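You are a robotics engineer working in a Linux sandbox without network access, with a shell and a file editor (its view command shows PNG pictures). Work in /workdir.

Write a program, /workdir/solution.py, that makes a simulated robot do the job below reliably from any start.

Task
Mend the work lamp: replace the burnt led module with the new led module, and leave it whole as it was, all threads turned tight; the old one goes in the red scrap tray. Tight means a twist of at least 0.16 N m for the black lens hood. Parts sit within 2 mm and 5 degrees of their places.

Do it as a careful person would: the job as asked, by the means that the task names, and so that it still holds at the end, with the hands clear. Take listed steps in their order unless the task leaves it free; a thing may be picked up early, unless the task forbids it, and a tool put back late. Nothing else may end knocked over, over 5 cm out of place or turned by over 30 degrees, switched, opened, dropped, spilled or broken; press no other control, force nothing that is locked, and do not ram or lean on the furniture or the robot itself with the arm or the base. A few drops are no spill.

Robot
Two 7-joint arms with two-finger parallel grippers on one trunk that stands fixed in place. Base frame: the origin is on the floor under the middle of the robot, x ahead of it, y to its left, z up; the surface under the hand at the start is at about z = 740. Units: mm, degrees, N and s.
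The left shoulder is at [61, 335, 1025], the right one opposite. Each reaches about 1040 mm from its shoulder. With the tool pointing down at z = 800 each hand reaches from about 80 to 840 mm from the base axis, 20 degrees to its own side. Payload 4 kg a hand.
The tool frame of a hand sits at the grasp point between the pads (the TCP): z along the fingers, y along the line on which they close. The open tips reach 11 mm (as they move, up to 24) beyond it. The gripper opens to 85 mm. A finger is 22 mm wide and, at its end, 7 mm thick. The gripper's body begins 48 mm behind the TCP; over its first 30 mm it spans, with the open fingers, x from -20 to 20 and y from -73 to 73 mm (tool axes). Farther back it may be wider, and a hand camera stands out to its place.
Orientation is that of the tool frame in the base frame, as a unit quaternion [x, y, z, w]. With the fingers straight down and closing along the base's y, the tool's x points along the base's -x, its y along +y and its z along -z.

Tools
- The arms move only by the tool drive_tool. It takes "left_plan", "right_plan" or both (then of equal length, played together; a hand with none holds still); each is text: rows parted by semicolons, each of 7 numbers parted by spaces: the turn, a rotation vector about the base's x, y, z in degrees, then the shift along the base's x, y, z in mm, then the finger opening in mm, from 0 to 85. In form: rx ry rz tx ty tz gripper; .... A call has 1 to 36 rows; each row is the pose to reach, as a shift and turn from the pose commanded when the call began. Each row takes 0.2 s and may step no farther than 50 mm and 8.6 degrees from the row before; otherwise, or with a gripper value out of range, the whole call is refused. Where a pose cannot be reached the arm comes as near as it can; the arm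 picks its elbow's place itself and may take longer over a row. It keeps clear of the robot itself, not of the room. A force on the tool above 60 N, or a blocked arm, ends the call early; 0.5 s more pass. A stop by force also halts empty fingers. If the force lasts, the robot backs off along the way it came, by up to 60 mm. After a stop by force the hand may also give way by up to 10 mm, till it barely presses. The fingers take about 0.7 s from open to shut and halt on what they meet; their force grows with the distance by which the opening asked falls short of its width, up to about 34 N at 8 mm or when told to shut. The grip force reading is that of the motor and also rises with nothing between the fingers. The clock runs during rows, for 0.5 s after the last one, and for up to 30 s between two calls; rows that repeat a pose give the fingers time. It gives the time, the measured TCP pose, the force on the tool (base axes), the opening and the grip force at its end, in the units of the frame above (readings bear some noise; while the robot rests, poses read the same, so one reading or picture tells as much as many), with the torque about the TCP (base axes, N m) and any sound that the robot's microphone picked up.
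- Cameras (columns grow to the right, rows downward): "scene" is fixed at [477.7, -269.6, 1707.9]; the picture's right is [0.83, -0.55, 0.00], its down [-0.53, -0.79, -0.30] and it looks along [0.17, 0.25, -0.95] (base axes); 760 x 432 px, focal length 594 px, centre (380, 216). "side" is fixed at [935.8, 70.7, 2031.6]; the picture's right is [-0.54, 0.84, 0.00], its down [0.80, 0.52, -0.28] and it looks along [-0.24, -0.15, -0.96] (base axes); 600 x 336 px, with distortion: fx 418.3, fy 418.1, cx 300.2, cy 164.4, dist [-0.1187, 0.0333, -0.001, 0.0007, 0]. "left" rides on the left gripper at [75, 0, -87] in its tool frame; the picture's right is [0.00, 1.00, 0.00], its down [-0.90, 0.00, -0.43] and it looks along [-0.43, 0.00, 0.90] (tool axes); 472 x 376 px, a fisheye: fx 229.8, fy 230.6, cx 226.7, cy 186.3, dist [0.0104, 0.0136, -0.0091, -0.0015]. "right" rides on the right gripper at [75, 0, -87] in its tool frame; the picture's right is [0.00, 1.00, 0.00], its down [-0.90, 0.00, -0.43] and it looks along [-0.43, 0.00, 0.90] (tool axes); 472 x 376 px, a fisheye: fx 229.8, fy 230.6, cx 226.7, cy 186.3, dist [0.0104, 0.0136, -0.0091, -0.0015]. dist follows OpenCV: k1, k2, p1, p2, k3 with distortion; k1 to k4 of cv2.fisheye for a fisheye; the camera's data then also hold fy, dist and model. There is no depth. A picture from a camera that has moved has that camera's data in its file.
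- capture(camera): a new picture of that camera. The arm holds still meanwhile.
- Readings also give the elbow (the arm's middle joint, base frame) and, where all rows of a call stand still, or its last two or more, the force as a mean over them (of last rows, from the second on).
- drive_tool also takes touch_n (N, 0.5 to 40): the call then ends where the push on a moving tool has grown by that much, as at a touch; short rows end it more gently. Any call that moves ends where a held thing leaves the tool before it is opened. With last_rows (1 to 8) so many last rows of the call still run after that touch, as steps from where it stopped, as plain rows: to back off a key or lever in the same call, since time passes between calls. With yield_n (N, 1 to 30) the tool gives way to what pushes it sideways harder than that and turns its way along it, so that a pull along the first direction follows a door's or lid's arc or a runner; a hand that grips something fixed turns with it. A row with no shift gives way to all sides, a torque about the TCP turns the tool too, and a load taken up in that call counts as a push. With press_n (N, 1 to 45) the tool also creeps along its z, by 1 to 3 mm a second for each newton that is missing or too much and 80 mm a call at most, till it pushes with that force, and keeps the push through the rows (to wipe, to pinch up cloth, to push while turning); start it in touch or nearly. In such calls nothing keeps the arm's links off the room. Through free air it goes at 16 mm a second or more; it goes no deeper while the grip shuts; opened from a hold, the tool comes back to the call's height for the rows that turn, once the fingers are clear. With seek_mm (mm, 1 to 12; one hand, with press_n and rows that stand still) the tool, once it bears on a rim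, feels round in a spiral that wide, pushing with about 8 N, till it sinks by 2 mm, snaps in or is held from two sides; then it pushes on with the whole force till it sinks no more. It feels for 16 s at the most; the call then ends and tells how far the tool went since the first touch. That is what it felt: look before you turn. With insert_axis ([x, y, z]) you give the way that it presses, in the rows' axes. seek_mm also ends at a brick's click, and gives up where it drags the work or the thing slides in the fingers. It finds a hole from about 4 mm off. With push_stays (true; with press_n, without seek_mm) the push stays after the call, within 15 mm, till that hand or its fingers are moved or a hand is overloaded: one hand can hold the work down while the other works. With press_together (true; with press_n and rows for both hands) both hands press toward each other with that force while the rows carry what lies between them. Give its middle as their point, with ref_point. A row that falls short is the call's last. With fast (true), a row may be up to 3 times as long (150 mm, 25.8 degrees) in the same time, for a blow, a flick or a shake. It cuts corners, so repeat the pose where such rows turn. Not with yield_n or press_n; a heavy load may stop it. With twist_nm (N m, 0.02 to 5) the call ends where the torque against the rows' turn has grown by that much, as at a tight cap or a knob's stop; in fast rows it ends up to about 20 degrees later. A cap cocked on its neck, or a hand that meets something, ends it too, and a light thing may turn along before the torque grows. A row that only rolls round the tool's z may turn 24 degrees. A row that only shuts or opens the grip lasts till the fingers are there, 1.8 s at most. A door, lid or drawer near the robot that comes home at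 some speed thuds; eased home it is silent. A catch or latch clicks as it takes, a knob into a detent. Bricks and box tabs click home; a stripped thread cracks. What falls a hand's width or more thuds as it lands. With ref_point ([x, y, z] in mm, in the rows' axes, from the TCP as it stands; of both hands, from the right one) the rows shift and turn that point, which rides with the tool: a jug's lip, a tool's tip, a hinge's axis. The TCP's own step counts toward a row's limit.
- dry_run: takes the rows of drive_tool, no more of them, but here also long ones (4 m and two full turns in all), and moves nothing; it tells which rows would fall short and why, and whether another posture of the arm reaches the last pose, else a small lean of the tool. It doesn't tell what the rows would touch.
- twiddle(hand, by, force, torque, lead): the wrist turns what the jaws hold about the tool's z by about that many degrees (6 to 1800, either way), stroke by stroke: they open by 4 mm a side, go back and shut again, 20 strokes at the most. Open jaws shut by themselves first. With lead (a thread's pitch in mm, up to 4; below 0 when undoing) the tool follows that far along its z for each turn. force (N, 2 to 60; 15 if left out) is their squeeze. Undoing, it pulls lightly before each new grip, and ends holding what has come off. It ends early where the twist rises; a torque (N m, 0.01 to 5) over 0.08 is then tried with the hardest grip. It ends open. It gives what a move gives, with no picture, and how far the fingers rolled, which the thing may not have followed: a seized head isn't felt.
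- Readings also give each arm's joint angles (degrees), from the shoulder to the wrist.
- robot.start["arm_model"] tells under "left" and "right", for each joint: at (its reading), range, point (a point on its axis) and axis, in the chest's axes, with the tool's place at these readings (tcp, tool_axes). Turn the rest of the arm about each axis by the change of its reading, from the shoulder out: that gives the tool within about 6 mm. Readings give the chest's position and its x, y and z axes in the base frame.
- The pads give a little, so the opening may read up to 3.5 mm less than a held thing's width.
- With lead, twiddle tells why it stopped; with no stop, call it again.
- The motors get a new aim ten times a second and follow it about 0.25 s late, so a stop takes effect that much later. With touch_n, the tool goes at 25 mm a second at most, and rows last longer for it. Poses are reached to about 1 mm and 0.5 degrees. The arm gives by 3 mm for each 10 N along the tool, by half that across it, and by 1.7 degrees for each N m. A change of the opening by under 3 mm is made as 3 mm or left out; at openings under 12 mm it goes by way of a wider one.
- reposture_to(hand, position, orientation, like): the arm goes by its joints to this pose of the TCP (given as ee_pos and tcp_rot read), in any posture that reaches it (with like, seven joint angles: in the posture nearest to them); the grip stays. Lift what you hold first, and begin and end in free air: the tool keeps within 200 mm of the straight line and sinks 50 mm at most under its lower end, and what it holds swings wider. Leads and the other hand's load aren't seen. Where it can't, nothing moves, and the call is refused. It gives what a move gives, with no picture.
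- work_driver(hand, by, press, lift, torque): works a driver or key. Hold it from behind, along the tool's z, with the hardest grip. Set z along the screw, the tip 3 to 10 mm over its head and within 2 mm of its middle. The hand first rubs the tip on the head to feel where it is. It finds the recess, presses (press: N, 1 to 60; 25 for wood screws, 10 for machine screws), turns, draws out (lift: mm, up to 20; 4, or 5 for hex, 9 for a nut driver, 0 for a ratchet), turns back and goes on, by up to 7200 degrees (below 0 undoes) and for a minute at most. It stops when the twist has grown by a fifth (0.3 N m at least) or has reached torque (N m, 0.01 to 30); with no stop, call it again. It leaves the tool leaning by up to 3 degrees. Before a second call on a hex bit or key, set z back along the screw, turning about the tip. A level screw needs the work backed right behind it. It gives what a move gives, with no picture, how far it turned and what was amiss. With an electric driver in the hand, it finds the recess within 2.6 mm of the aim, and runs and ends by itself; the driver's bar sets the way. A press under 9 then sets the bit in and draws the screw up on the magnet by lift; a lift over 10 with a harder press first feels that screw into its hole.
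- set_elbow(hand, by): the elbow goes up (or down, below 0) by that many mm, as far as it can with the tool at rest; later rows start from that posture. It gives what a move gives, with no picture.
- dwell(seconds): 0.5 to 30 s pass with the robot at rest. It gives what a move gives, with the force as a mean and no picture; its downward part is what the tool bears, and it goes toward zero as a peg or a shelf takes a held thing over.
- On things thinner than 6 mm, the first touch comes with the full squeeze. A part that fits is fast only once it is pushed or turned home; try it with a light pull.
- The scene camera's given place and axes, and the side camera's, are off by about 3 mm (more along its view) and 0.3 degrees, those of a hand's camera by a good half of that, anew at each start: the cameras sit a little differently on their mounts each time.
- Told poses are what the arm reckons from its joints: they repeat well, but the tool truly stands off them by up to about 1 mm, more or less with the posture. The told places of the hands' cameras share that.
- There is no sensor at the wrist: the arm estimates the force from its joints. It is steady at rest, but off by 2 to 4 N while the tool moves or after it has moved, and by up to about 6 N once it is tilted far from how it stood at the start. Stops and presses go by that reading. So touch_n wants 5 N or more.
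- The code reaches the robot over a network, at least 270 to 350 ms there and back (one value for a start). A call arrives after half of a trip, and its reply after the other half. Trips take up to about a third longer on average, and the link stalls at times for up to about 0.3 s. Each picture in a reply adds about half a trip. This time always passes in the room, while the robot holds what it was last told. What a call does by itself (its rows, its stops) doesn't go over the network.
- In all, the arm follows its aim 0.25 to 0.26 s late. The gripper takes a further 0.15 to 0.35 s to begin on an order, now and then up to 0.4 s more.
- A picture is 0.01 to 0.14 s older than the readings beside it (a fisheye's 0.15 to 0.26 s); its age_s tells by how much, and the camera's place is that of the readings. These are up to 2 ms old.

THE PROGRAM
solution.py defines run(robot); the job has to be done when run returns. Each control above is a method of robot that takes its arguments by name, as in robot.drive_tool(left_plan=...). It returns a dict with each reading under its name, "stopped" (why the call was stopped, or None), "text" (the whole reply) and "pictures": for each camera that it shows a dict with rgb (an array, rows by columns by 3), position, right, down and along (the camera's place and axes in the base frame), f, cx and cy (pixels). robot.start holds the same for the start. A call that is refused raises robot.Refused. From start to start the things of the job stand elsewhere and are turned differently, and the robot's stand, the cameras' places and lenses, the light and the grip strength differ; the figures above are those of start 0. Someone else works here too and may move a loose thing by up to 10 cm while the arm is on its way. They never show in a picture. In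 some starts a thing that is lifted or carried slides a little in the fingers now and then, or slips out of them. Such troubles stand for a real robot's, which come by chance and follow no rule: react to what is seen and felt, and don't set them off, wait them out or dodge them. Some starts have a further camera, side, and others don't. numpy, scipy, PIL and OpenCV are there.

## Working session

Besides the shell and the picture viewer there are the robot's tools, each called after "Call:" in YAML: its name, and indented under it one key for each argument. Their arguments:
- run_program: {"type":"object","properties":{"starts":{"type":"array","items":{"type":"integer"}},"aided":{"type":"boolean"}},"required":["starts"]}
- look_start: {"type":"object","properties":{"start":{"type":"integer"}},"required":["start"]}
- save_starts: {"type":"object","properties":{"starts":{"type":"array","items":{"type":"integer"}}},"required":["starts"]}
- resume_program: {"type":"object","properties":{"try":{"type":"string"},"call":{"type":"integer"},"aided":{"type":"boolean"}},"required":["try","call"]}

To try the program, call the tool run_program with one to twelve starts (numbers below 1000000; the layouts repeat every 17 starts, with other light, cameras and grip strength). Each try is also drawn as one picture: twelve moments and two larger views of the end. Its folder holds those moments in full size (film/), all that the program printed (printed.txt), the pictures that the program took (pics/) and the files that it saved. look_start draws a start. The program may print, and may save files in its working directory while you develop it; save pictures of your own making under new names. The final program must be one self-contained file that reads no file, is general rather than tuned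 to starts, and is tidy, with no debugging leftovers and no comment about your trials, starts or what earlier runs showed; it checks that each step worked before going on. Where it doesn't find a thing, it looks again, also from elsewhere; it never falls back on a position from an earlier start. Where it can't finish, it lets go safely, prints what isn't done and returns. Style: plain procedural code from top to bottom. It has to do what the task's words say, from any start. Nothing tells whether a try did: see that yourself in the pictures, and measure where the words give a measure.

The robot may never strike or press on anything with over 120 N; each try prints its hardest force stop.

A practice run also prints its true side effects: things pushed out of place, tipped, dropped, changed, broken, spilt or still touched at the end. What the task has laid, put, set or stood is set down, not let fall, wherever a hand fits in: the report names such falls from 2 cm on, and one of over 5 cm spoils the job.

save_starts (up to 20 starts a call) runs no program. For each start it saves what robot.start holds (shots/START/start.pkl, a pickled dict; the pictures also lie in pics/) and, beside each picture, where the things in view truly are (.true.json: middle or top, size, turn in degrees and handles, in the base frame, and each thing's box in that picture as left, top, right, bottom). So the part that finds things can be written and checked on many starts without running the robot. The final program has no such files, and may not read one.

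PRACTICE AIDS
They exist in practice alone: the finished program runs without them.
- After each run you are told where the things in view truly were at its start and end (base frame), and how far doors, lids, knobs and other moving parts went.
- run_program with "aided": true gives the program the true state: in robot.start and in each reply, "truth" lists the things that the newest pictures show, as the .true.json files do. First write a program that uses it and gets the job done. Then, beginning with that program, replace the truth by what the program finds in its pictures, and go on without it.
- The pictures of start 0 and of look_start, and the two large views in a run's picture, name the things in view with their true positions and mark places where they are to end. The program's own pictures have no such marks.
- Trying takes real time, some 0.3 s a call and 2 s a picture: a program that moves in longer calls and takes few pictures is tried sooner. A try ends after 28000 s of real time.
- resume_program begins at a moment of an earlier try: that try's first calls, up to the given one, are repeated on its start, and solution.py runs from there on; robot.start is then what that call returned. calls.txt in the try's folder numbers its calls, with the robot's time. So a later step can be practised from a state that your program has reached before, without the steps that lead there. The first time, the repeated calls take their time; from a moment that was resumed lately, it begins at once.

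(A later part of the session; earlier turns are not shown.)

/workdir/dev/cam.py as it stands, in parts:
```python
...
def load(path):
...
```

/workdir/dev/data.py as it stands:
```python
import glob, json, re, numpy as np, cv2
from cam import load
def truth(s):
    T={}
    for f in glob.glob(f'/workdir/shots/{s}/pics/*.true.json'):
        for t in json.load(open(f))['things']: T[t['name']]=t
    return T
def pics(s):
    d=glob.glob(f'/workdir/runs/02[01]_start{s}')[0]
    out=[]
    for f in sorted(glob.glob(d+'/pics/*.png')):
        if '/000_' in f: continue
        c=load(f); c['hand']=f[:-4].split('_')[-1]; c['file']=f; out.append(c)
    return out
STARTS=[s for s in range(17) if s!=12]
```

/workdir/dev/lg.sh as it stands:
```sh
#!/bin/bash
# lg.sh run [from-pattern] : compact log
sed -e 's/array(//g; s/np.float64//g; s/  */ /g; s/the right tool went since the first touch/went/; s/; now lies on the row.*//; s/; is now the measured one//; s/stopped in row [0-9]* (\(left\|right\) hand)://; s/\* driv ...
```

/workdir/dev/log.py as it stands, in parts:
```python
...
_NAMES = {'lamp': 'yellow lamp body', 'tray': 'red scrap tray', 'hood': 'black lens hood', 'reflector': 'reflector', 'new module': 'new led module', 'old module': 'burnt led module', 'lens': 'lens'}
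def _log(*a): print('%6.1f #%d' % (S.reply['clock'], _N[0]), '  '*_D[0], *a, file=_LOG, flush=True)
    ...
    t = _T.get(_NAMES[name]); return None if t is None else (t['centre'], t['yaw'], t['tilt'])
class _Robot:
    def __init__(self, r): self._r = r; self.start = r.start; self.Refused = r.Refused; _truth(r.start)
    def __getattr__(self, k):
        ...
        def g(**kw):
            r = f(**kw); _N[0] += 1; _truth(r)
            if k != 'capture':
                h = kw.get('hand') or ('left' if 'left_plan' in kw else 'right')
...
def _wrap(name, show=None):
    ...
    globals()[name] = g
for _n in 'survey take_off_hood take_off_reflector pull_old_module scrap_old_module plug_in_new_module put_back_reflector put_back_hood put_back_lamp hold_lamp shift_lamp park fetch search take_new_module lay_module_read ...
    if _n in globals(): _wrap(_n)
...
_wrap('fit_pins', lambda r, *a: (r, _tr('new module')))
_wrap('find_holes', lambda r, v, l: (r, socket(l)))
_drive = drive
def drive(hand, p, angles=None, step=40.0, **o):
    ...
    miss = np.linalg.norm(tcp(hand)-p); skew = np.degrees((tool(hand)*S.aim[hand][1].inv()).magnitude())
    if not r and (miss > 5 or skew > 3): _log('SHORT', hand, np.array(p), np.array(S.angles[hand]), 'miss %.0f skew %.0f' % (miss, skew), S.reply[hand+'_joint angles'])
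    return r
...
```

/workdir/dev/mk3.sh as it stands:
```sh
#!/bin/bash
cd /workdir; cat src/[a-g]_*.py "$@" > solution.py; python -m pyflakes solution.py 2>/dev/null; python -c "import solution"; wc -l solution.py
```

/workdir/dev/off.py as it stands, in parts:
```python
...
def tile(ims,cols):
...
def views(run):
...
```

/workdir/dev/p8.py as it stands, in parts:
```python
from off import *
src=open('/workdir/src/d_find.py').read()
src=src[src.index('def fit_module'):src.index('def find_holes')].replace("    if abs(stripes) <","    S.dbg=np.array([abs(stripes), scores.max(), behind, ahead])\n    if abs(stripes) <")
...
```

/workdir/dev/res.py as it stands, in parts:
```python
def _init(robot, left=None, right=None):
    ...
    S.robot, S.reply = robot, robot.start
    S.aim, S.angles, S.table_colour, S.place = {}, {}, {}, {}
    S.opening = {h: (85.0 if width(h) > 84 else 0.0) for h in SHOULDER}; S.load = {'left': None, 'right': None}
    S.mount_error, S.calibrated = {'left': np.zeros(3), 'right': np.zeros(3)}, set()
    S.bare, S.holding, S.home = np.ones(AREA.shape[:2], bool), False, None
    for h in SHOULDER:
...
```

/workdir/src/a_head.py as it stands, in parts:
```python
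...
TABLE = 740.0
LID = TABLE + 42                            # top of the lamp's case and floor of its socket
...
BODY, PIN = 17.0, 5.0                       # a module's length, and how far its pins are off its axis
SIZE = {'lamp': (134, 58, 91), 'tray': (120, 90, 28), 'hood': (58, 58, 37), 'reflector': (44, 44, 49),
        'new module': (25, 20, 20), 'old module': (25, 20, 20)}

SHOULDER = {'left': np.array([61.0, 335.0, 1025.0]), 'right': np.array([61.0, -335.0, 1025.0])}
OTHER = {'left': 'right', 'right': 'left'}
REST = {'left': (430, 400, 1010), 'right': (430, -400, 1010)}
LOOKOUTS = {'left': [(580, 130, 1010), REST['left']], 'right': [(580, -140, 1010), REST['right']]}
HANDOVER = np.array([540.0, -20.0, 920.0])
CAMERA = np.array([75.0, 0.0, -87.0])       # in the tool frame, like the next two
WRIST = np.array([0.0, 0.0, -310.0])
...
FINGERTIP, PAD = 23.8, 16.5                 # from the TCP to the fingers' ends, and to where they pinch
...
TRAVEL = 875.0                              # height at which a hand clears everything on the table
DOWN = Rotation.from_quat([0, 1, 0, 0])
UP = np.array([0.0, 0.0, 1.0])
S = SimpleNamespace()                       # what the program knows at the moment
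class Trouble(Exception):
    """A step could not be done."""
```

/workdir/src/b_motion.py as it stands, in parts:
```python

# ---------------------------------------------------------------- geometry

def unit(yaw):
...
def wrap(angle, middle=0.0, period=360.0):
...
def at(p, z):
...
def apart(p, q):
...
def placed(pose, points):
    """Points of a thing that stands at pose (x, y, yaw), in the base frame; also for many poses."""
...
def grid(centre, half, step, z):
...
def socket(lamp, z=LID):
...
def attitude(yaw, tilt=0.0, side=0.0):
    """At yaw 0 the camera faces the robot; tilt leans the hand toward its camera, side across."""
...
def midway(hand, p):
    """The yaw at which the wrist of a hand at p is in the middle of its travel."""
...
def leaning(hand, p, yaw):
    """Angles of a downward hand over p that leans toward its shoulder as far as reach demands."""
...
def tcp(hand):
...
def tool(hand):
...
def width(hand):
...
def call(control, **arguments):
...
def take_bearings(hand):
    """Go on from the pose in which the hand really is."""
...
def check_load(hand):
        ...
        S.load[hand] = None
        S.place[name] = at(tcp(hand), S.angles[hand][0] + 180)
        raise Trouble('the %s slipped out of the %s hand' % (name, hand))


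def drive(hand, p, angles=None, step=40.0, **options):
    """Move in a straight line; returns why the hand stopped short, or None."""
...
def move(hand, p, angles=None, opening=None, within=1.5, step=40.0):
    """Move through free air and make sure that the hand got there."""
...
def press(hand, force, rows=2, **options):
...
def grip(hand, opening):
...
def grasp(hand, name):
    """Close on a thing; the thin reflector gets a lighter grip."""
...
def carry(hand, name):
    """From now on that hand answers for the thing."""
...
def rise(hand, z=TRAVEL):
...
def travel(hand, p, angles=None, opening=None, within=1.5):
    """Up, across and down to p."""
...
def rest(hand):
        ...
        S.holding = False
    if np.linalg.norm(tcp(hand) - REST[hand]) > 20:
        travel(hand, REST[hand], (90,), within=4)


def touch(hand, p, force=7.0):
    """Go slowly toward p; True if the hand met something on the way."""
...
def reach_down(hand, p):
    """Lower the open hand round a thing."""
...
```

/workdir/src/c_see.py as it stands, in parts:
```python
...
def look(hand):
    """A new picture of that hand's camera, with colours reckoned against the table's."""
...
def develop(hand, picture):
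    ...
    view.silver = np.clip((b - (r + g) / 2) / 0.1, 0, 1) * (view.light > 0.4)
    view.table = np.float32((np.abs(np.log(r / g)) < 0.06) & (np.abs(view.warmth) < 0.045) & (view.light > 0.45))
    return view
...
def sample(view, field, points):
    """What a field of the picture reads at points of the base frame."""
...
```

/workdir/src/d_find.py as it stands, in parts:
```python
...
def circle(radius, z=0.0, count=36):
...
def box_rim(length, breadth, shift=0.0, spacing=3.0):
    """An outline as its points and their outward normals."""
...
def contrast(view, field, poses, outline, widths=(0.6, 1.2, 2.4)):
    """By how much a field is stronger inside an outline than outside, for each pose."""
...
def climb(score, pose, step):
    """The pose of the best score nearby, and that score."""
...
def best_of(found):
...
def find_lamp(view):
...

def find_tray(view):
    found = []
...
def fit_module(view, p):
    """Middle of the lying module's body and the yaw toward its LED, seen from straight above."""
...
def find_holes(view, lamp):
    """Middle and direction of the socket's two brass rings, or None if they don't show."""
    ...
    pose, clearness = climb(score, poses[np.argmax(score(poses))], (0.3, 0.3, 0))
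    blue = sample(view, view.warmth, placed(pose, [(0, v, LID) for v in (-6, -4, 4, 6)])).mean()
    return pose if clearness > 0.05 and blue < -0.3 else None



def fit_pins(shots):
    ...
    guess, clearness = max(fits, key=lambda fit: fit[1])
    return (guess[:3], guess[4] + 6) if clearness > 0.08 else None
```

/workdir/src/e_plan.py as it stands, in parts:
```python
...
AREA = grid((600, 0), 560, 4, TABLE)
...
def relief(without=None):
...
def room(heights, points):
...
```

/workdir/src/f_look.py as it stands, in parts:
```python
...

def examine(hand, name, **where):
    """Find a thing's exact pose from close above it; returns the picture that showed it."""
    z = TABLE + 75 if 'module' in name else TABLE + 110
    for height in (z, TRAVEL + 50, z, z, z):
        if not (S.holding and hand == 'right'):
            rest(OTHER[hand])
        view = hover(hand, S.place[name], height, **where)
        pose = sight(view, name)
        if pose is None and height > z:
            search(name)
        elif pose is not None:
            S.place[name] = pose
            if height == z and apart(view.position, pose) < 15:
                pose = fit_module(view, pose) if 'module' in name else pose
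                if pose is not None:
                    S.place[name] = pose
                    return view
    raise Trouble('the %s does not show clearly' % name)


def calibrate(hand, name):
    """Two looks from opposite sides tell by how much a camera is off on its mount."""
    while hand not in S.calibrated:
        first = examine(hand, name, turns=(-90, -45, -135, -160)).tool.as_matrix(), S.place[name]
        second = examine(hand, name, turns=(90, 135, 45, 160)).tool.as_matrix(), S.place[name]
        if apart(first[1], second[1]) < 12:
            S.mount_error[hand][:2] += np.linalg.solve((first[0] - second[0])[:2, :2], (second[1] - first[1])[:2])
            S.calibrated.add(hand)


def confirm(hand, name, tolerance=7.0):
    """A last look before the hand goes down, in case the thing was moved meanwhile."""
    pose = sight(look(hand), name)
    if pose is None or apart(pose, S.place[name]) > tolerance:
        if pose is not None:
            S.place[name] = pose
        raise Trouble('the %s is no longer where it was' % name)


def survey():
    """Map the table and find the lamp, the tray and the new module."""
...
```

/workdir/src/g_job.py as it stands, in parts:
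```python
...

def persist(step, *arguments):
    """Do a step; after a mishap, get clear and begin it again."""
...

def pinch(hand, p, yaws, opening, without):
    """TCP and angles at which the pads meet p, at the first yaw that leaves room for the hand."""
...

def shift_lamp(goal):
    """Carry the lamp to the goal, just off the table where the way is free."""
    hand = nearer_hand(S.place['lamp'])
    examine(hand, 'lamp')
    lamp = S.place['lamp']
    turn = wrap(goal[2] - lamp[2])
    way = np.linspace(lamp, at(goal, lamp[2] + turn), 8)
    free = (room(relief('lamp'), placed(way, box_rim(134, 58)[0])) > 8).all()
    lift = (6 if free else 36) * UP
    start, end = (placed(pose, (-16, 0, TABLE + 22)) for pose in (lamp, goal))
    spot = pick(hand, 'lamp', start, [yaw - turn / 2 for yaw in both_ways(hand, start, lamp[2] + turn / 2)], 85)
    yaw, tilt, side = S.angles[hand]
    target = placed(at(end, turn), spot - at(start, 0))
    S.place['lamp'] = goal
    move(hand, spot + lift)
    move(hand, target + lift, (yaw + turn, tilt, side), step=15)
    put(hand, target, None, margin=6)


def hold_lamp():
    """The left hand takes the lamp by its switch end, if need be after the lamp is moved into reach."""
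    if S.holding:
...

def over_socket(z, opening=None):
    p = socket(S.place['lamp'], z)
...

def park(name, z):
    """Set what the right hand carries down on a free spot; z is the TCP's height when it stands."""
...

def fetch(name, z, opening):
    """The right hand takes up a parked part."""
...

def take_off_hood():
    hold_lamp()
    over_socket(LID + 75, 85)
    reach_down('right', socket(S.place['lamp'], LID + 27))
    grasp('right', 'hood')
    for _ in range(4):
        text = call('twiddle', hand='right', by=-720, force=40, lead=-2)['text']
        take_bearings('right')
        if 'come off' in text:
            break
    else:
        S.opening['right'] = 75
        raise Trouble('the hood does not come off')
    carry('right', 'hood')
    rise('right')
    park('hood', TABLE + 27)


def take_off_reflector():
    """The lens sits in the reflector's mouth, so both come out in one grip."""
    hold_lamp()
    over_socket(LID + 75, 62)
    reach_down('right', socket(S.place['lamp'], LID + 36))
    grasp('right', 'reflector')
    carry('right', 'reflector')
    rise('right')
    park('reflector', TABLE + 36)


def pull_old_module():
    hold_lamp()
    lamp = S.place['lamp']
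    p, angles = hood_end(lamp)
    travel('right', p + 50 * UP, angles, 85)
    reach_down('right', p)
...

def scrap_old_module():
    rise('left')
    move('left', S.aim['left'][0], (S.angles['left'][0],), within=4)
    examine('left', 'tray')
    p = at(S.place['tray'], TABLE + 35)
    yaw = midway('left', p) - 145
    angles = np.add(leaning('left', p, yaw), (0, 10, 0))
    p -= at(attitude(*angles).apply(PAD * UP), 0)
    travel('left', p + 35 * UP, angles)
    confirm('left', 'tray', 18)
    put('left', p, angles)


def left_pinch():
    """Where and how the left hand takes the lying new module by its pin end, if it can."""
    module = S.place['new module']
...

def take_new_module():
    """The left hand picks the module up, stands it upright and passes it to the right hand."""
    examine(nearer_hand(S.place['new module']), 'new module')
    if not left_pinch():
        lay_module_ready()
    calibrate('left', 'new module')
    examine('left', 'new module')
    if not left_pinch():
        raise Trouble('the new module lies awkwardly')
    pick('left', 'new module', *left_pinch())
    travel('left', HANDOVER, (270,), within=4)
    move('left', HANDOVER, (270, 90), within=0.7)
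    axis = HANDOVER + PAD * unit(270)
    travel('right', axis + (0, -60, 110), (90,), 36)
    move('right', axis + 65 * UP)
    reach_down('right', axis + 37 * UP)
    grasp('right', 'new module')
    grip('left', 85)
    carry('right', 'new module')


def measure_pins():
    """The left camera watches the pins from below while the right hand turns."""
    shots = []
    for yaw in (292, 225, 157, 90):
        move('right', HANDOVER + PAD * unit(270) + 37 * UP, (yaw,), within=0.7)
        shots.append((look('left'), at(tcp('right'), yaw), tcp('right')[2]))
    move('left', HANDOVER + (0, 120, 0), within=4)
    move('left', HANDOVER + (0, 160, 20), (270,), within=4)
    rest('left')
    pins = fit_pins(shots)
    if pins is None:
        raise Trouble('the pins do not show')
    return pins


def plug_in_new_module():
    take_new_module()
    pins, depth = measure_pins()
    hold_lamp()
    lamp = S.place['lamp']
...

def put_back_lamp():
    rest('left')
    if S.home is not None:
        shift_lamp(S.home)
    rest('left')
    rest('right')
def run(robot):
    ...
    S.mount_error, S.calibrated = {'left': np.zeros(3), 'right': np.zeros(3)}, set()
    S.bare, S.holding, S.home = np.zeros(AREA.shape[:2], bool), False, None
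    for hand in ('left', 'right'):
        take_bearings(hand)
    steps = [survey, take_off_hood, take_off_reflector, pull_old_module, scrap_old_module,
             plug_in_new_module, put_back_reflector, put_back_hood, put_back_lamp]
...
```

```bash
cd /workdir && cp -r src dev/src_ctx3 && python - <<'E'
import re
def sub(f, a, b, n=1):
    s=open(f).read(); assert a in s, (f,a); open(f,'w').write(s.replace(a,b,n))
sub('src/a_head.py', "HANDOVER = np.array([540.0, -20.0, 920.0])\n", "")
sub('src/a_head.py', "DOWN = Rotation", "LEVEL = (270, 90)                           # angles of the left hand while it offers the module\nDOWN = Rotation")
sub('src/b_motion.py', """    if np.linalg.norm(tcp(hand) - REST[hand]) > 20:
""", """    if S.angles[hand][1] > 45:
        move(hand, S.aim[hand][0] + (0, 120, 0), within=4)
        move(hand, S.aim[hand][0] + (0, 40, 40), LEVEL[:1], within=4)
    if np.linalg.norm(tcp(hand) - REST[hand]) > 20:
""")
sub('src/b_motion.py', """        S.place[name] = at(tcp(hand), S.angles[hand][0] + 180)
""", """        S.astray[name] = at(tcp(hand), 0)
""")
sub('src/c_see.py', "    view.table =", "    view.blue = np.clip((-view.warmth - 0.25) / 0.2, 0, 1)\n    view.table =")
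sub('src/d_find.py', "def find_tray(view):", '''def fit_socket(view, lamp):
    """Set the lamp's pose exactly by the dark ring of its hood or of its bare collar."""
    rings = [climb(lambda poses: -contrast(view, view.rgb[..., 0], poses, (circle(*ring), circle(1.0)), (0.6, 1.2)),
                   socket(lamp, 0), (1, 1, 0)) for ring in ((27.5, LID + 37), (26, LID + 8))]
    shift = best_of(rings) - socket(lamp, 0)
    return lamp + shift if np.linalg.norm(shift) < 5 else lamp


def uppermost(view, lamp):
    """Which part lies uppermost in the socket, or None if it is empty."""
    def ring(field, radius, z):
        return sample(view, field, socket(lamp, z) + circle(radius)).mean()

    if ring(np.float32(view.rgb[..., 0] < 0.65) * view.black, 25, LID + 37) > 0.6:
        return 'hood'
    if ring(view.blue, 17, LID) < 0.3:
        return 'reflector'
    if ring(view.blue, 9, LID) > 0.8 and ring(view.blue, 17, LID) > 0.9:
        return None
    return 'new module' if ring(view.light, 7, LID + BODY) > 0.7 else 'old module'


def find_tray(view):''')
sub('src/d_find.py', """    blue = sample(view, view.warmth, placed(pose, [(0, v, LID) for v in (-6, -4, 4, 6)])).mean()
    return pose if clearness > 0.05 and blue < -0.3 else None

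""", """    return pose if clearness > 0.05 else None
""")
s=open('src/f_look.py').read()
a=s.index('def examine'); b=s.index('def confirm')
s=s[:a]+'''def examine(hand, name, **where):
    """Find a thing's exact pose from close above it; returns the picture that showed it."""
    z = TABLE + 75 if 'module' in name else TABLE + 115
    middle = socket if name == 'lamp' else np.array
    for height in (z, TRAVEL + 50, z, z, z):
        if not (S.holding and hand == 'right'):
            rest(OTHER[hand])
        view = hover(hand, middle(S.place[name]), height, **where)
        pose = sight(view, name)
        if pose is None and height > z:
            search(name)
        elif pose is not None:
            S.place[name] = pose
            if height == z and apart(view.position, middle(pose)) < 15:
                pose = fit_module(view, pose) if 'module' in name else fit_socket(view, pose) if name == 'lamp' else pose
                if pose is not None:
                    S.place[name] = pose
                    return view
    raise Trouble('the %s does not show clearly' % name)


def expect_in_socket(part):
    view = examine('right', 'lamp')
    seen = uppermost(view, S.place['lamp'])
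    if seen != part:
        raise Trouble('the socket shows %s instead of %s' % (seen or 'no part', part or 'none'))
    return view


def calibrate(hand, name):
    """Two looks from opposite sides tell by how much a camera is off on its mount."""
    middle = socket if name == 'lamp' else np.array
    for _ in range(3):
        if hand in S.calibrated:
            return
        (first, p), (second, q) = [(examine(hand, name, turns=turns).tool.as_matrix(), middle(S.place[name]))
                                   for turns in ((-90, -45, -135, -160), (90, 135, 45, 160))]
        if apart(p, q) < 12:
            S.mount_error[hand][:2] += np.linalg.solve((first - second)[:2, :2], (q - p)[:2])
            S.calibrated.add(hand)


'''+s[b:]
open('src/f_look.py','w').write(s+'\n')
open('src/e_plan.py','a').write('''

def meeting_place():
    """Where the hands pass the module on: near the lamp, over open table."""
    spots, heights = grid((550, 20), 120, 12, TRAVEL).reshape(-1, 3), relief()
    cost = apart(spots, socket(S.place['lamp'])) + 8 * np.maximum(0, 130 - room(heights, spots))
    for back in (0, 60, 120):
        cost += 1e4 * ~fits('left', spots + (0, back, -5), LEVEL, heights, reserve=20)
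    cost += 1e4 * ~fits('right', spots, (0,), heights, reserve=20)
    return spots[np.argmin(cost)] + 55 * UP * (cost.min() >= 1e4)
''')
E
tail -c 300 src/d_find.py | od -c | tail -3; tail -c 100 src/e_plan.py; head -c 50 src/f_look.py | od -c | head -3
```

```text
0000420       c   l   e   a   r   n   e   s   s       >       0   .   0
0000440   8       e   l   s   e       N   o   n   e  \n
0000454
spots, (0,), heights, reserve=20)
    return spots[np.argmin(cost)] + 55 * UP * (cost.min() >= 1e4)
0000000  \n  \n   #       -   -   -   -   -   -   -   -   -   -   -   -
0000020   -   -   -   -   -   -   -   -   -   -   -   -   -   -   -   -
*
```

```bash
cd /workdir && python - <<'E'
s=open('src/g_job.py').read()
def between(a,b): i=s.index(a); return i, s.index(b,i)
def rep(a,b,new):
    global s
    i,j=between(a,b); s=s[:i]+new+s[j:]
rep('def persist','def pinch','')
rep('def shift_lamp','def hold_lamp','''def shift_lamp(goal):
    """Carry the lamp to the goal, just off the table where the way is free."""
    hand = nearer_hand(S.place['lamp'])
    examine(hand, 'lamp')
    lamp = S.place['lamp']
    turn = wrap(goal[2] - lamp[2])
    way = np.linspace(lamp, at(goal, lamp[2] + turn), 8)
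    free = (room(relief('lamp'), placed(way, box_rim(134, 58)[0])) > 8).all()
    lift = (6 if free else 36) * UP
    start, end = (placed(pose, (-16, 0, TABLE + 22)) for pose in (lamp, goal))
    spot = pick(hand, 'lamp', start, [yaw - turn / 2 for yaw in both_ways(hand, start, lamp[2] + turn / 2)], 85)
    S.home.append(lamp)
    yaw, tilt, side = S.angles[hand]
    target = placed(at(end, turn), spot - at(start, 0))
    move(hand, spot + lift)
    move(hand, target + lift, (yaw + turn, tilt, side), step=15)
    put(hand, target, None, margin=6)
    S.place['lamp'] = goal


''')
rep('def hold_lamp','def over_socket','''def ready_lamp():
    """If need be, move the lamp to where both hands can work on it."""
    hand = nearer_hand(S.place['lamp'])
    calibrate(hand, 'lamp')
    examine(hand, 'lamp')
    if not workable(S.place['lamp'], relief('lamp')):
        shift_lamp(work_pose())
        examine('right', 'lamp')
    calibrate('right', 'lamp')


def hold_lamp():
    """The left hand takes the lamp by its switch end."""
    if not S.holding:
        ready_lamp()
        rest('right')
        p, angles = switch_end(S.place['lamp'])
        travel('left', p + 50 * UP, angles, 85)
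        confirm('left', 'lamp', 10)
        reach_down('left', p)
        grasp('left', 'lamp')
        S.holding = True


''')
rep('def park','def fetch','''def set_down(hand):
    """Stand or lay what the hand carries on a free spot."""
    name = S.load[hand]
    if name == 'lamp':
        S.place[name] = at(tcp(hand), 0)
        return put(hand, at(tcp(hand), TABLE + 38), None)
    if S.angles[hand][1] > 45:
        rest(hand)
    near = tcp(hand) if 'module' in name else placed(S.place['lamp'], (80, -130, 0))
    spot = free_spot(name, [hand], near)
    angles = (S.angles[hand][0], 0, 0)
    if S.upright and name == 'new module':
        angles = (midway(hand, spot), -60, 0)
    p = at(spot - attitude(*angles).apply(PAD * UP), TABLE + GRIP_HEIGHT[name])
    travel(hand, at(p, TRAVEL), angles, within=4)
    put(hand, p, angles)
    S.place[name] = at(spot, 0)


''')
rep('def fetch','# ------','''def fetch(name):
    """The right hand takes up a parked part."""
    examine('right', name)
    p = at(S.place[name], TABLE + GRIP_HEIGHT[name] - PAD)
    pick('right', name, p, midway('right', p) + np.array([-70, -115, -25, 20, 65]), SIZE[name][0] + 20)


def recover(name):
    """Find a thing that slipped out of a hand."""
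    rest('left')
    rest('right')
    p = S.astray.pop(name)
    hand = nearer_hand(p)
    hover(hand, p, TRAVEL + 50)
    if name == 'lamp':
        S.place[name] = p
    view = examine('right', 'lamp')
    if name != 'lamp' and uppermost(view, S.place['lamp']) != name:
        S.place[name] = p


def get_clear():
    """Back to a safe state: both hands empty, and every part either in the lamp or on the table."""
    for hand in ('right', 'left'):
        if not S.load[hand] and not (hand == 'left' and S.holding):
            if S.opening[hand] < width(hand) - 3:
                grip(hand, min(85, width(hand) + 16))
            rise(hand)
    for hand in sorted(SHOULDER, key=lambda hand: bool(S.load[hand])):
        if S.load[hand]:
            set_down(hand)
        rest(hand)


def persist(step):
    """Do a step; after a mishap, get clear and begin it again."""
    for attempt in range(6):
        try:
            if attempt:
                get_clear()
            for name in list(S.astray):
                recover(name)
            return step()
        except Trouble as trouble:
            print('Trouble: %s.' % trouble)
    raise Trouble('too many attempts')


''')
rep('def take_off_hood','def pull_old','''def take_off_hood():
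    if 'hood' in S.place:
        return
    hold_lamp()
    expect_in_socket('hood')
    over_socket(LID + 75, 85)
    reach_down('right', socket(S.place['lamp'], LID + GRIP_HEIGHT['hood']))
    grasp('right', 'hood')
    for _ in range(4):
        text = call('twiddle', hand='right', by=-720, force=40, lead=-2)['text']
        take_bearings('right')
        if 'come off' in text:
            carry('right', 'hood')
            return set_down('right')
        S.opening['right'] = 75
    raise Trouble('the hood does not come off')


def take_off_reflector():
    """The lens sits in the reflector's mouth, so both come out in one grip."""
    if 'reflector' in S.place:
        return
    hold_lamp()
    expect_in_socket('reflector')
    over_socket(LID + 75, 62)
    reach_down('right', socket(S.place['lamp'], LID + GRIP_HEIGHT['reflector']))
    grasp('right', 'reflector')
    carry('right', 'reflector')
    set_down('right')


''')
s=s.replace('''def pull_old_module():
    hold_lamp()
''','''def pull_old_module():
    """The right hand holds the lamp down while the left one pulls."""
    hold_lamp()
    expect_in_socket('old module')
''')
rep('def scrap_old','def left_pinch','''def scrap_old_module():
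    pull_old_module()
    rise('left')
    move('left', S.aim['left'][0], (S.angles['left'][0],), within=4)
    examine('left', 'tray')
    p = at(S.place['tray'], TABLE + 35)
    yaw = midway('left', p) - 145
    angles = np.add(leaning('left', p, yaw), (0, 10, 0))
    p -= at(attitude(*angles).apply(PAD * UP), 0)
    travel('left', p + 35 * UP, angles)
    confirm('left', 'tray', 18)
    put('left', p, angles)


''')
rep('def take_new_module','def put_back_lamp','''def take_new_module():
    """The left hand picks the module up, stands it upright and passes it to the right hand."""
    S.upright = False
    examine(nearer_hand(S.place['new module']), 'new module')
    if not left_pinch():
        lay_module_ready()
    calibrate('left', 'new module')
    examine('left', 'new module')
    if not left_pinch():
        raise Trouble('the new module lies awkwardly')
    pick('left', 'new module', *left_pinch())
    meeting = meeting_place()
    travel('left', meeting, LEVEL[:1], within=4)
    move('left', meeting, LEVEL, within=0.7)
    axis = meeting + PAD * unit(LEVEL[0])
    travel('right', axis + (0, -60, 110), (180,), 36)
    move('right', axis + 65 * UP)
    reach_down('right', axis + 37 * UP)
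    grasp('right', 'new module')
    grip('left', 85)
    carry('right', 'new module')
    S.upright = True
    return meeting


def measure_pins(meeting):
    """The left camera watches the pins from below while the right hand turns."""
    p = meeting + PAD * unit(LEVEL[0]) + 37 * UP
    if S.angles['left'][1] < 45:
        travel('right', p + (0, -40, 40), (180,), within=4)
        travel('left', meeting + (0, 160, 40), LEVEL[:1], 85, within=4)
        move('left', meeting + (0, 120, 0), LEVEL, within=4)
        move('left', meeting)
    shots = []
    for yaw in (292, 225, 157, 90):
        move('right', p, (yaw,), within=0.7)
        shots.append((look('left'), at(tcp('right'), yaw), tcp('right')[2]))
    rest('left')
    return fit_pins(shots)


def push_pins_in(pins, force):
    """Push at where the holes are seen, then close around; True once the module is home."""
    holes = find_holes(expect_in_socket(None), S.place['lamp'])
    if holes is None:
        raise Trouble('the holes of the socket do not show')
    yaw = wrap(holes[2] - pins[2], midway('right', holes) - 55, 180)
    p = holes - placed((0, 0, yaw), at(pins, 0))
    # The arm flexes outward under a push, so the push leans toward the shoulder.
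    push = 0.2 * unit(midway('right', holes)) - UP
    travel('right', at(p, LID + 58), (yaw,))
    for offset in (np.zeros(3), *circle(1.1, count=5)):
        move('right', at(p + offset, LID + 48), within=0.5)
        if not touch('right', at(p + offset, LID + 22), 5):
            break
        landed = tcp('right')[2]
        drive('right', tcp('right') + 40 * push, step=2, touch_n=force)
        if 'snap' in S.reply['text'] or tcp('right')[2] < landed - 4.5:
            return True
        rise('right', LID + 48)
    return False


def plug_in_new_module():
    meeting = take_new_module()
    for force in (24, 30, 36):
        pins = measure_pins(meeting)
        if pins is not None and push_pins_in(pins, force):
            grip('right', 30)
            rise('right')
            return
    raise Trouble('the pins do not enter the socket')


def put_back_reflector():
    take_off_reflector()
    hold_lamp()
    expect_in_socket('new module')
    fetch('reflector')
    seat = socket(S.place['lamp'], LID + GRIP_HEIGHT['reflector'])
    for _ in range(3):
        over_socket(LID + 70)
        touch('right', seat - 12 * UP)
        if tcp('right')[2] > seat[2] + 2.5:
            press('right', 8, seek_mm=3)
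        if tcp('right')[2] < seat[2] + 4:
            grip('right', 62)
            return rise('right')
    raise Trouble('the reflector does not sink into its seat')


def put_back_hood():
    take_off_hood()
    hold_lamp()
    expect_in_socket('reflector')
    fetch('hood')
    over_socket(LID + 85)
    touch('right', socket(S.place['lamp'], LID + 20))
    if tcp('right')[2] > LID + 33.5:
        press('right', 8, seek_mm=3)
    S.load['right'] = None
    for _ in range(4):
        stopped = call('twiddle', hand='right', by=900, force=40, lead=2, torque=0.3)['stopped']
        take_bearings('right')
        S.opening['right'] = 78
        if stopped:
            break
    grip('right', 85)
    rise('right')
    if 'torque' not in (stopped or ''):
        raise Trouble('the hood does not come tight')


''')
s=s.replace("""    if S.home is not None:
        shift_lamp(S.home)
""","""    if S.home:
        shift_lamp(S.home[0])
""")
s=s.replace("S.bare, S.holding, S.home = np.zeros(AREA.shape[:2], bool), False, None","S.bare, S.holding, S.upright, S.home = np.zeros(AREA.shape[:2], bool), False, False, []")
s=s.replace("S.aim, S.angles, S.table_colour, S.place = {}, {}, {}, {}","S.aim, S.angles, S.table_colour, S.place, S.astray = {}, {}, {}, {}, {}")
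s=s.replace("take_off_reflector, pull_old_module, scrap","take_off_reflector, scrap")
open('src/g_job.py','w').write(s)
s=open('src/a_head.py').read()
s=s.replace("\n\nSHOULDER =","\nGRIP_HEIGHT = {'hood': 27, 'reflector': 36, 'new module': 26, 'old module': 30}     # of the TCP over a part's foot\n\nSHOULDER =")
open('src/a_head.py','w').write(s)
s=open('src/d_find.py').read()
s=s.replace("return (guess[:3], guess[4] + 6) if clearness","return guess[:3] if clearness")
open('src/d_find.py','w').write(s)
s=open('dev/log.py').read()
s=s.replace("get_clear'.split()","get_clear recover set_down push_pins_in'.split()").replace(" pick put "," ")
s=s.replace("_wrap('find_holes'","_wrap('uppermost', lambda r, *a: r)\n_wrap('meeting_place', lambda r, *a: r)\n_wrap('find_holes'")
s=s.replace("            if k != 'capture':","            S.reply = r; _rel()\n            if k != 'capture':")
s=s.replace("class _Robot:","""_R = {}
def _rel():
    for h in ('left', 'right'):
        n = getattr(S, 'load', {}).get(h)
        if not n: _R.pop(h, None); continue
        t = _T.get(_NAMES[n])
        if t is None or _NAMES[n] not in [x['name'] for x in S.reply.get('truth', [])]: continue
        v = np.append(tool(h).inv().apply(np.array(t['centre'])-tcp(h)), [wrap(t['yaw']-S.angles[h][0]), t['tilt']])
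        if h not in _R or np.abs(v-_R[h])[:3].max() > 1.6 or (abs(S.angles[h][1:]).max() < 1 and max(abs(wrap(v[3]-_R[h][3], 0, 90)), abs(v[4]-_R[h][4])) > 2.5):
            _log('SLID' if h in _R else 'held', h, n, v, 'at', tcp(h).round()); _R[h] = v
class _Robot:""")
s=s.replace("if not r and (miss > 5","if not r and not o and (miss > 5")
open('dev/log.py','w').write(s)
s=open('dev/res.py').read()
s=s.replace("S.bare, S.holding, S.home = np.ones(AREA.shape[:2], bool), False, None","S.bare, S.holding, S.home, S.upright, S.astray = np.ones(AREA.shape[:2], bool), False, [], False, {}")
open('dev/res.py','w').write(s)
E
sed -n '/^def carry/,/^def rise/p' src/b_motion.py; dev/mk3.sh dev/log.py
```

```text
def carry(hand, name):
    """From now on that hand answers for the thing."""
    S.load[hand] = name
    S.place.pop(name, None)


def rise(hand, z=TRAVEL):
1231 solution.py
```

```bash
cd /workdir && python - <<'E'
s=open('src/g_job.py').read()
s=s.replace("""                grip(hand, min(85, width(hand) + 16))
            rise(hand)
""","""                grip(hand, min(85, width(hand) + 16))
            rise(hand, max(TRAVEL, tcp(hand)[2] + 35 * (hand == 'right')))
""")
open('src/g_job.py','w').write(s)
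E
dev/mk3.sh dev/log.py
```

```text
1231 solution.py
```

Call:
run_program:
  starts: [0,1,4,5]
  aided: true

```text
start 0: the program crashed; ended at 4 s after 2 calls; force stops 0; side effects: none; picture: runs/029_start0/film.png
truly, at the start (base frame, mm): yellow lamp body middle [729.0, -153.0, 765.0], turned -62.0 degrees; reflector middle [745.0, -183.0, 797.0], turned -62.0 degrees; lens middle [745.0, -183.0, 818.0], turned -62.0 degrees; new led module middle [588.0, -144.0, 750.0], turned -157.0 degrees; black lens hood middle [745.0, -183.0, 801.0], turned -62.0 degrees; burnt led module middle [745.0, -183.0, 788.0], turned -62.0 degrees; scrap tray top [598.0, 127.0, 744.0], turned -103.0 degrees; red scrap tray middle [598.0, 127.0, 754.0], turned -103.0 degrees
truly, at the end (base frame, mm): yellow lamp body middle [729.0, -153.0, 765.0], turned -62.0 degrees; reflector middle [745.0, -183.0, 797.0], turned -62.0 degrees; lens middle [745.0, -183.0, 818.0], turned -62.0 degrees; new led module middle [588.0, -144.0, 750.0], turned -157.0 degrees; black lens hood middle [745.0, -183.0, 801.0], turned -62.0 degrees; burnt led module middle [745.0, -183.0, 788.0], turned -62.0 degrees; scrap tray top [598.0, 127.0, 744.0], turned -103.0 degrees; red scrap tray middle [598.0, 127.0, 754.0], turned -103.0 degrees
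Traceback (most recent call last):
  File "solution.py", line 1230, in run
    _run(_Robot(robot))
    ~~~~^^^^^^^^^^^^^^^
  File "solution.py", line 1152, in run
    persist(steps[0])
    ~~~~~~~^^^^^^^^^^
  File "solution.py", line 916, in persist
    return step()
  File "solution.py", line 1203, in g
    r = f(*a, **k)
  File "solution.py", line 745, in survey
    views.append(look(hand))
                 ~~~~^^^^^^
  File "solution.py", line 266, in look
    return develop(hand, S.robot.capture(camera=hand)['pictures'][hand])
  File "solution.py", line 270, in develop
    view = SimpleNamespace(hand=hand, picture=picture, tool=tool(hand))
                                                            ~~~~^^^^^^
  File "solution.py", line 117, in tool
    return Rotation.from_quat(S.reply[hand + '_tcp_rot'])
                              ~~~~~~~^^^^^^^^^^^^^^^^^^^
KeyError: 'right_tcp_rot'

start 1: the program crashed; ended at 4 s after 2 calls; force stops 0; side effects: none; picture: runs/029_start1/film.png
truly, at the start (base frame, mm): yellow lamp body middle [560.0, -172.0, 765.0], turned -69.0 degrees; reflector middle [572.0, -204.0, 797.0], turned -69.0 degrees; lens middle [572.0, -204.0, 818.0], turned -69.0 degrees; new led module middle [299.0, -96.0, 750.0], turned 73.0 degrees; black lens hood middle [572.0, -204.0, 801.0], turned -69.0 degrees; burnt led module middle [572.0, -204.0, 788.0], turned -69.0 degrees; scrap tray top [390.0, 67.0, 744.0], turned -54.0 degrees; red scrap tray middle [390.0, 67.0, 754.0], turned -54.0 degrees; work lamp leaflet middle [774.0, -204.0, 873.0], turned -101.0 degrees
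truly, at the end (base frame, mm): yellow lamp body middle [560.0, -172.0, 765.0], turned -69.0 degrees; reflector middle [572.0, -204.0, 797.0], turned -69.0 degrees; lens middle [572.0, -204.0, 818.0], turned -69.0 degrees; new led module middle [299.0, -96.0, 750.0], turned 73.0 degrees; black lens hood middle [572.0, -204.0, 801.0], turned -69.0 degrees; burnt led module middle [572.0, -204.0, 788.0], turned -69.0 degrees; scrap tray top [390.0, 67.0, 744.0], turned -54.0 degrees; red scrap tray middle [390.0, 67.0, 754.0], turned -54.0 degrees; work lamp leaflet middle [774.0, -204.0, 873.0], turned -101.0 degrees
Traceback (most recent call last):
  File "solution.py", line 1230, in run
    _run(_Robot(robot))
    ~~~~^^^^^^^^^^^^^^^
  File "solution.py", line 1152, in run
    persist(steps[0])
    ~~~~~~~^^^^^^^^^^
  File "solution.py", line 916, in persist
    return step()
  File "solution.py", line 1203, in g
    r = f(*a, **k)
  File "solution.py", line 745, in survey
    views.append(look(hand))
                 ~~~~^^^^^^
  File "solution.py", line 266, in look
    return develop(hand, S.robot.capture(camera=hand)['pictures'][hand])
  File "solution.py", line 270, in develop
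    view = SimpleNamespace(hand=hand, picture=picture, tool=tool(hand))
                                                            ~~~~^^^^^^
  File "solution.py", line 117, in tool
    return Rotation.from_quat(S.reply[hand + '_tcp_rot'])
                              ~~~~~~~^^^^^^^^^^^^^^^^^^^
KeyError: 'right_tcp_rot'

start 4: the program crashed; ended at 10 s after 3 calls; force stops 0; side effects: none; picture: runs/029_start4/film.png
truly, at the start (base frame, mm): yellow lamp body middle [604.0, -98.0, 765.0], turned -74.0 degrees; reflector middle [613.0, -130.0, 797.0], turned -74.0 degrees; lens middle [613.0, -130.0, 818.0], turned -74.0 degrees; new led module middle [686.0, 50.0, 750.0], turned -156.0 degrees; black lens hood middle [613.0, -130.0, 801.0], turned -74.0 degrees; burnt led module middle [613.0, -130.0, 788.0], turned -74.0 degrees; scrap tray top [670.0, 302.0, 744.0], turned -119.0 degrees; red scrap tray middle [670.0, 302.0, 754.0], turned -119.0 degrees
truly, at the end (base frame, mm): yellow lamp body middle [604.0, -98.0, 765.0], turned -74.0 degrees; reflector middle [613.0, -130.0, 797.0], turned -74.0 degrees; lens middle [613.0, -130.0, 818.0], turned -74.0 degrees; new led module middle [686.0, 50.0, 750.0], turned -156.0 degrees; black lens hood middle [613.0, -130.0, 801.0], turned -74.0 degrees; burnt led module middle [613.0, -130.0, 788.0], turned -74.0 degrees; scrap tray top [670.0, 302.0, 744.0], turned -119.0 degrees; red scrap tray middle [670.0, 302.0, 754.0], turned -119.0 degrees
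Traceback (most recent call last):
  File "solution.py", line 1230, in run
    _run(_Robot(robot))
    ~~~~^^^^^^^^^^^^^^^
  File "solution.py", line 1152, in run
    persist(steps[0])
    ~~~~~~~^^^^^^^^^^
  File "solution.py", line 916, in persist
    return step()
  File "solution.py", line 1203, in g
    r = f(*a, **k)
  File "solution.py", line 745, in survey
    views.append(look(hand))
                 ~~~~^^^^^^
  File "solution.py", line 266, in look
    return develop(hand, S.robot.capture(camera=hand)['pictures'][hand])
  File "solution.py", line 270, in develop
    view = SimpleNamespace(hand=hand, picture=picture, tool=tool(hand))
                                                            ~~~~^^^^^^
  File "solution.py", line 117, in tool
    return Rotation.from_quat(S.reply[hand + '_tcp_rot'])
                              ~~~~~~~^^^^^^^^^^^^^^^^^^^
KeyError: 'right_tcp_rot'

start 5: the program crashed; ended at 10 s after 3 calls; force stops 0; side effects: none; picture: runs/029_start5/film.png
truly, at the start (base frame, mm): yellow lamp body middle [652.0, 99.0, 765.0], turned -118.0 degrees; reflector middle [636.0, 69.0, 797.0], turned -118.0 degrees; lens middle [636.0, 69.0, 818.0], turned -118.0 degrees; new led module middle [555.0, -129.0, 750.0], turned 168.0 degrees; black lens hood middle [636.0, 69.0, 801.0], turned -118.0 degrees; burnt led module middle [636.0, 69.0, 788.0], turned -118.0 degrees; scrap tray top [596.0, 261.0, 744.0], turned -93.0 degrees; red scrap tray middle [596.0, 261.0, 754.0], turned -93.0 degrees
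truly, at the end (base frame, mm): yellow lamp body middle [652.0, 99.0, 765.0], turned -118.0 degrees; reflector middle [636.0, 69.0, 797.0], turned -118.0 degrees; lens middle [636.0, 69.0, 818.0], turned -118.0 degrees; new led module middle [555.0, -129.0, 750.0], turned 168.0 degrees; black lens hood middle [636.0, 69.0, 801.0], turned -118.0 degrees; burnt led module middle [636.0, 69.0, 788.0], turned -118.0 degrees; scrap tray top [596.0, 261.0, 744.0], turned -93.0 degrees; red scrap tray middle [596.0, 261.0, 754.0], turned -93.0 degrees
Traceback (most recent call last):
  File "solution.py", line 1230, in run
    _run(_Robot(robot))
    ~~~~^^^^^^^^^^^^^^^
  File "solution.py", line 1152, in run
    persist(steps[0])
    ~~~~~~~^^^^^^^^^^
  File "solution.py", line 916, in persist
    return step()
  File "solution.py", line 1203, in g
    r = f(*a, **k)
  File "solution.py", line 745, in survey
    views.append(look(hand))
                 ~~~~^^^^^^
  File "solution.py", line 266, in look
    return develop(hand, S.robot.capture(camera=hand)['pictures'][hand])
  File "solution.py", line 270, in develop
    view = SimpleNamespace(hand=hand, picture=picture, tool=tool(hand))
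                                                            ~~~~^^^^^^
  File "solution.py", line 117, in tool
    return Rotation.from_quat(S.reply[hand + '_tcp_rot'])
                              ~~~~~~~^^^^^^^^^^^^^^^^^^^
KeyError: 'right_tcp_rot'
```

```bash
cd /workdir && python - <<'E'
s=open('dev/log.py').read()
s=s.replace("            S.reply = r; _rel()\n            if k != 'capture':","            if k != 'capture':\n                S.reply = r; _rel()")
open('dev/log.py','w').write(s)
E
dev/mk3.sh dev/log.py
```

```text
1231 solution.py
```

Call:
run_program:
  starts: [1]
  aided: true

```text
start 1: the program ran to its end; ended at 228 s after 156 calls; force stops 0; side effects: none; picture: runs/030_start1/film.png
truly, at the start (base frame, mm): yellow lamp body middle [560.0, -172.0, 765.0], turned -69.0 degrees; reflector middle [572.0, -204.0, 797.0], turned -69.0 degrees; lens middle [572.0, -204.0, 818.0], turned -69.0 degrees; new led module middle [299.0, -96.0, 750.0], turned 73.0 degrees; black lens hood middle [572.0, -204.0, 801.0], turned -69.0 degrees; burnt led module middle [572.0, -204.0, 788.0], turned -69.0 degrees; scrap tray top [390.0, 67.0, 744.0], turned -54.0 degrees; red scrap tray middle [390.0, 67.0, 754.0], turned -54.0 degrees; work lamp leaflet middle [774.0, -204.0, 873.0], turned -101.0 degrees
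truly, at the end (base frame, mm): yellow lamp body middle [560.0, -172.0, 765.0], turned -69.0 degrees; reflector middle [572.0, -204.0, 797.0], turned -69.0 degrees; lens middle [572.0, -204.0, 818.0], turned -69.0 degrees; new led module middle [299.0, -96.0, 750.0], turned 73.0 degrees; black lens hood middle [572.0, -204.0, 801.0], turned -69.0 degrees; burnt led module middle [572.0, -204.0, 788.0], turned -69.0 degrees; scrap tray top [390.0, 67.0, 744.0], turned -54.0 degrees; work lamp leaflet middle [774.0, -204.0, 873.0], turned -101.0 degrees; red scrap tray middle [390.0, 67.0, 754.0], turned -54.0 degrees; returns carton middle [815.0, 320.0, 795.0], turned -84.0 degrees
Trouble: the lamp does not show clearly.
Trouble: the lamp does not show clearly.
Trouble: the lamp does not show clearly.
Trouble: the lamp does not show clearly.
Trouble: the lamp does not show clearly.
Trouble: the lamp does not show clearly.
Stopped: too many attempts.
Not done: take off hood, take off reflector, scrap old module, plug in new module, put back reflector, put back hood, put back lamp.
```

```bash
cd /workdir; dev/lg.sh 030_start1 | grep -v -e confirm -e hold_lamp -e calibrate -e grasp
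```

```text
 0.0 #0 survey
 15.7 #9 take_off_hood
 20.2 #12 examine right lamp -> ([ 560.3, -172.7, -69.4]), 'true', ([560, -172, 765], -69, 0))
 44.7 #31 !! TROUBLE the lamp does not show clearly
 44.7 #31 get_clear
 53.1 #34 take_off_hood
 56.8 #37 examine right lamp -> ([ 560.1, -172.6, -69.3]), 'true', ([560, -172, 765], -69, 0))
 81.1 #56 !! TROUBLE the lamp does not show clearly
 81.1 #56 get_clear
 89.6 #59 take_off_hood
 93.3 #62 examine right lamp -> ([ 560.4, -172.4, -69.2]), 'true', ([560, -172, 765], -69, 0))
 117.7 #81 !! TROUBLE the lamp does not show clearly
 117.7 #81 get_clear
 126.2 #84 take_off_hood
 130.0 #87 examine right lamp -> ([ 560.4, -172.8, -69.3]), 'true', ([560, -172, 765], -69, 0))
 154.2 #106 !! TROUBLE the lamp does not show clearly
 154.2 #106 get_clear
 162.6 #109 take_off_hood
 166.3 #112 examine right lamp -> ([ 560.2, -173. , -69.2]), 'true', ([560, -172, 765], -69, 0))
 190.7 #131 !! TROUBLE the lamp does not show clearly
 190.7 #131 get_clear
 199.5 #134 take_off_hood
 203.4 #137 examine right lamp -> ([ 560.1, -172.8, -69.2]), 'true', ([560, -172, 765], -69, 0))
 227.8 #156 !! TROUBLE the lamp does not show clearly
 227.8 #156 END {'lamp': ([560, -172, 765], -69, 0), 'tray': ([390, 67, 754], -54, 0), 'hood': ([572, -204, 801], -69, 0), 'reflector': ([572, -204, 797], -69, 0), 'new module': ([299, -96, 750], 73, 90), 'old module': ([572, -204
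```

```bash
cd /workdir/dev && cat > q1.py <<'E'
from off import *
V=views('030_start1'); ks=[k for k in V if 11<k<32]; print(ks)
for k in ks: print(k, V[k].position, find_lamp(V[k]))
cv2.imwrite('m.png',tile([cv2.cvtColor(np.asarray(V[n].picture['rgb'],np.uint8),cv2.COLOR_RGB2BGR) for n in ks[:3]],3))
E
python q1.py
```

```text
[12, 17, 20, 23, 27, 31]
12 [ 573.3 -206.3  942.5] [ 560.92 -174.58  -69.38]
17 [ 572. -205.  942.] None
20 [ 571.8 -205.3 1012.8] [ 560.25 -174.56  -69.36]
23 [ 571.8 -206.6  942.6] None
27 [ 571.5 -206.2  942.1] None
31 [ 572.  -206.9  941.7] None
```

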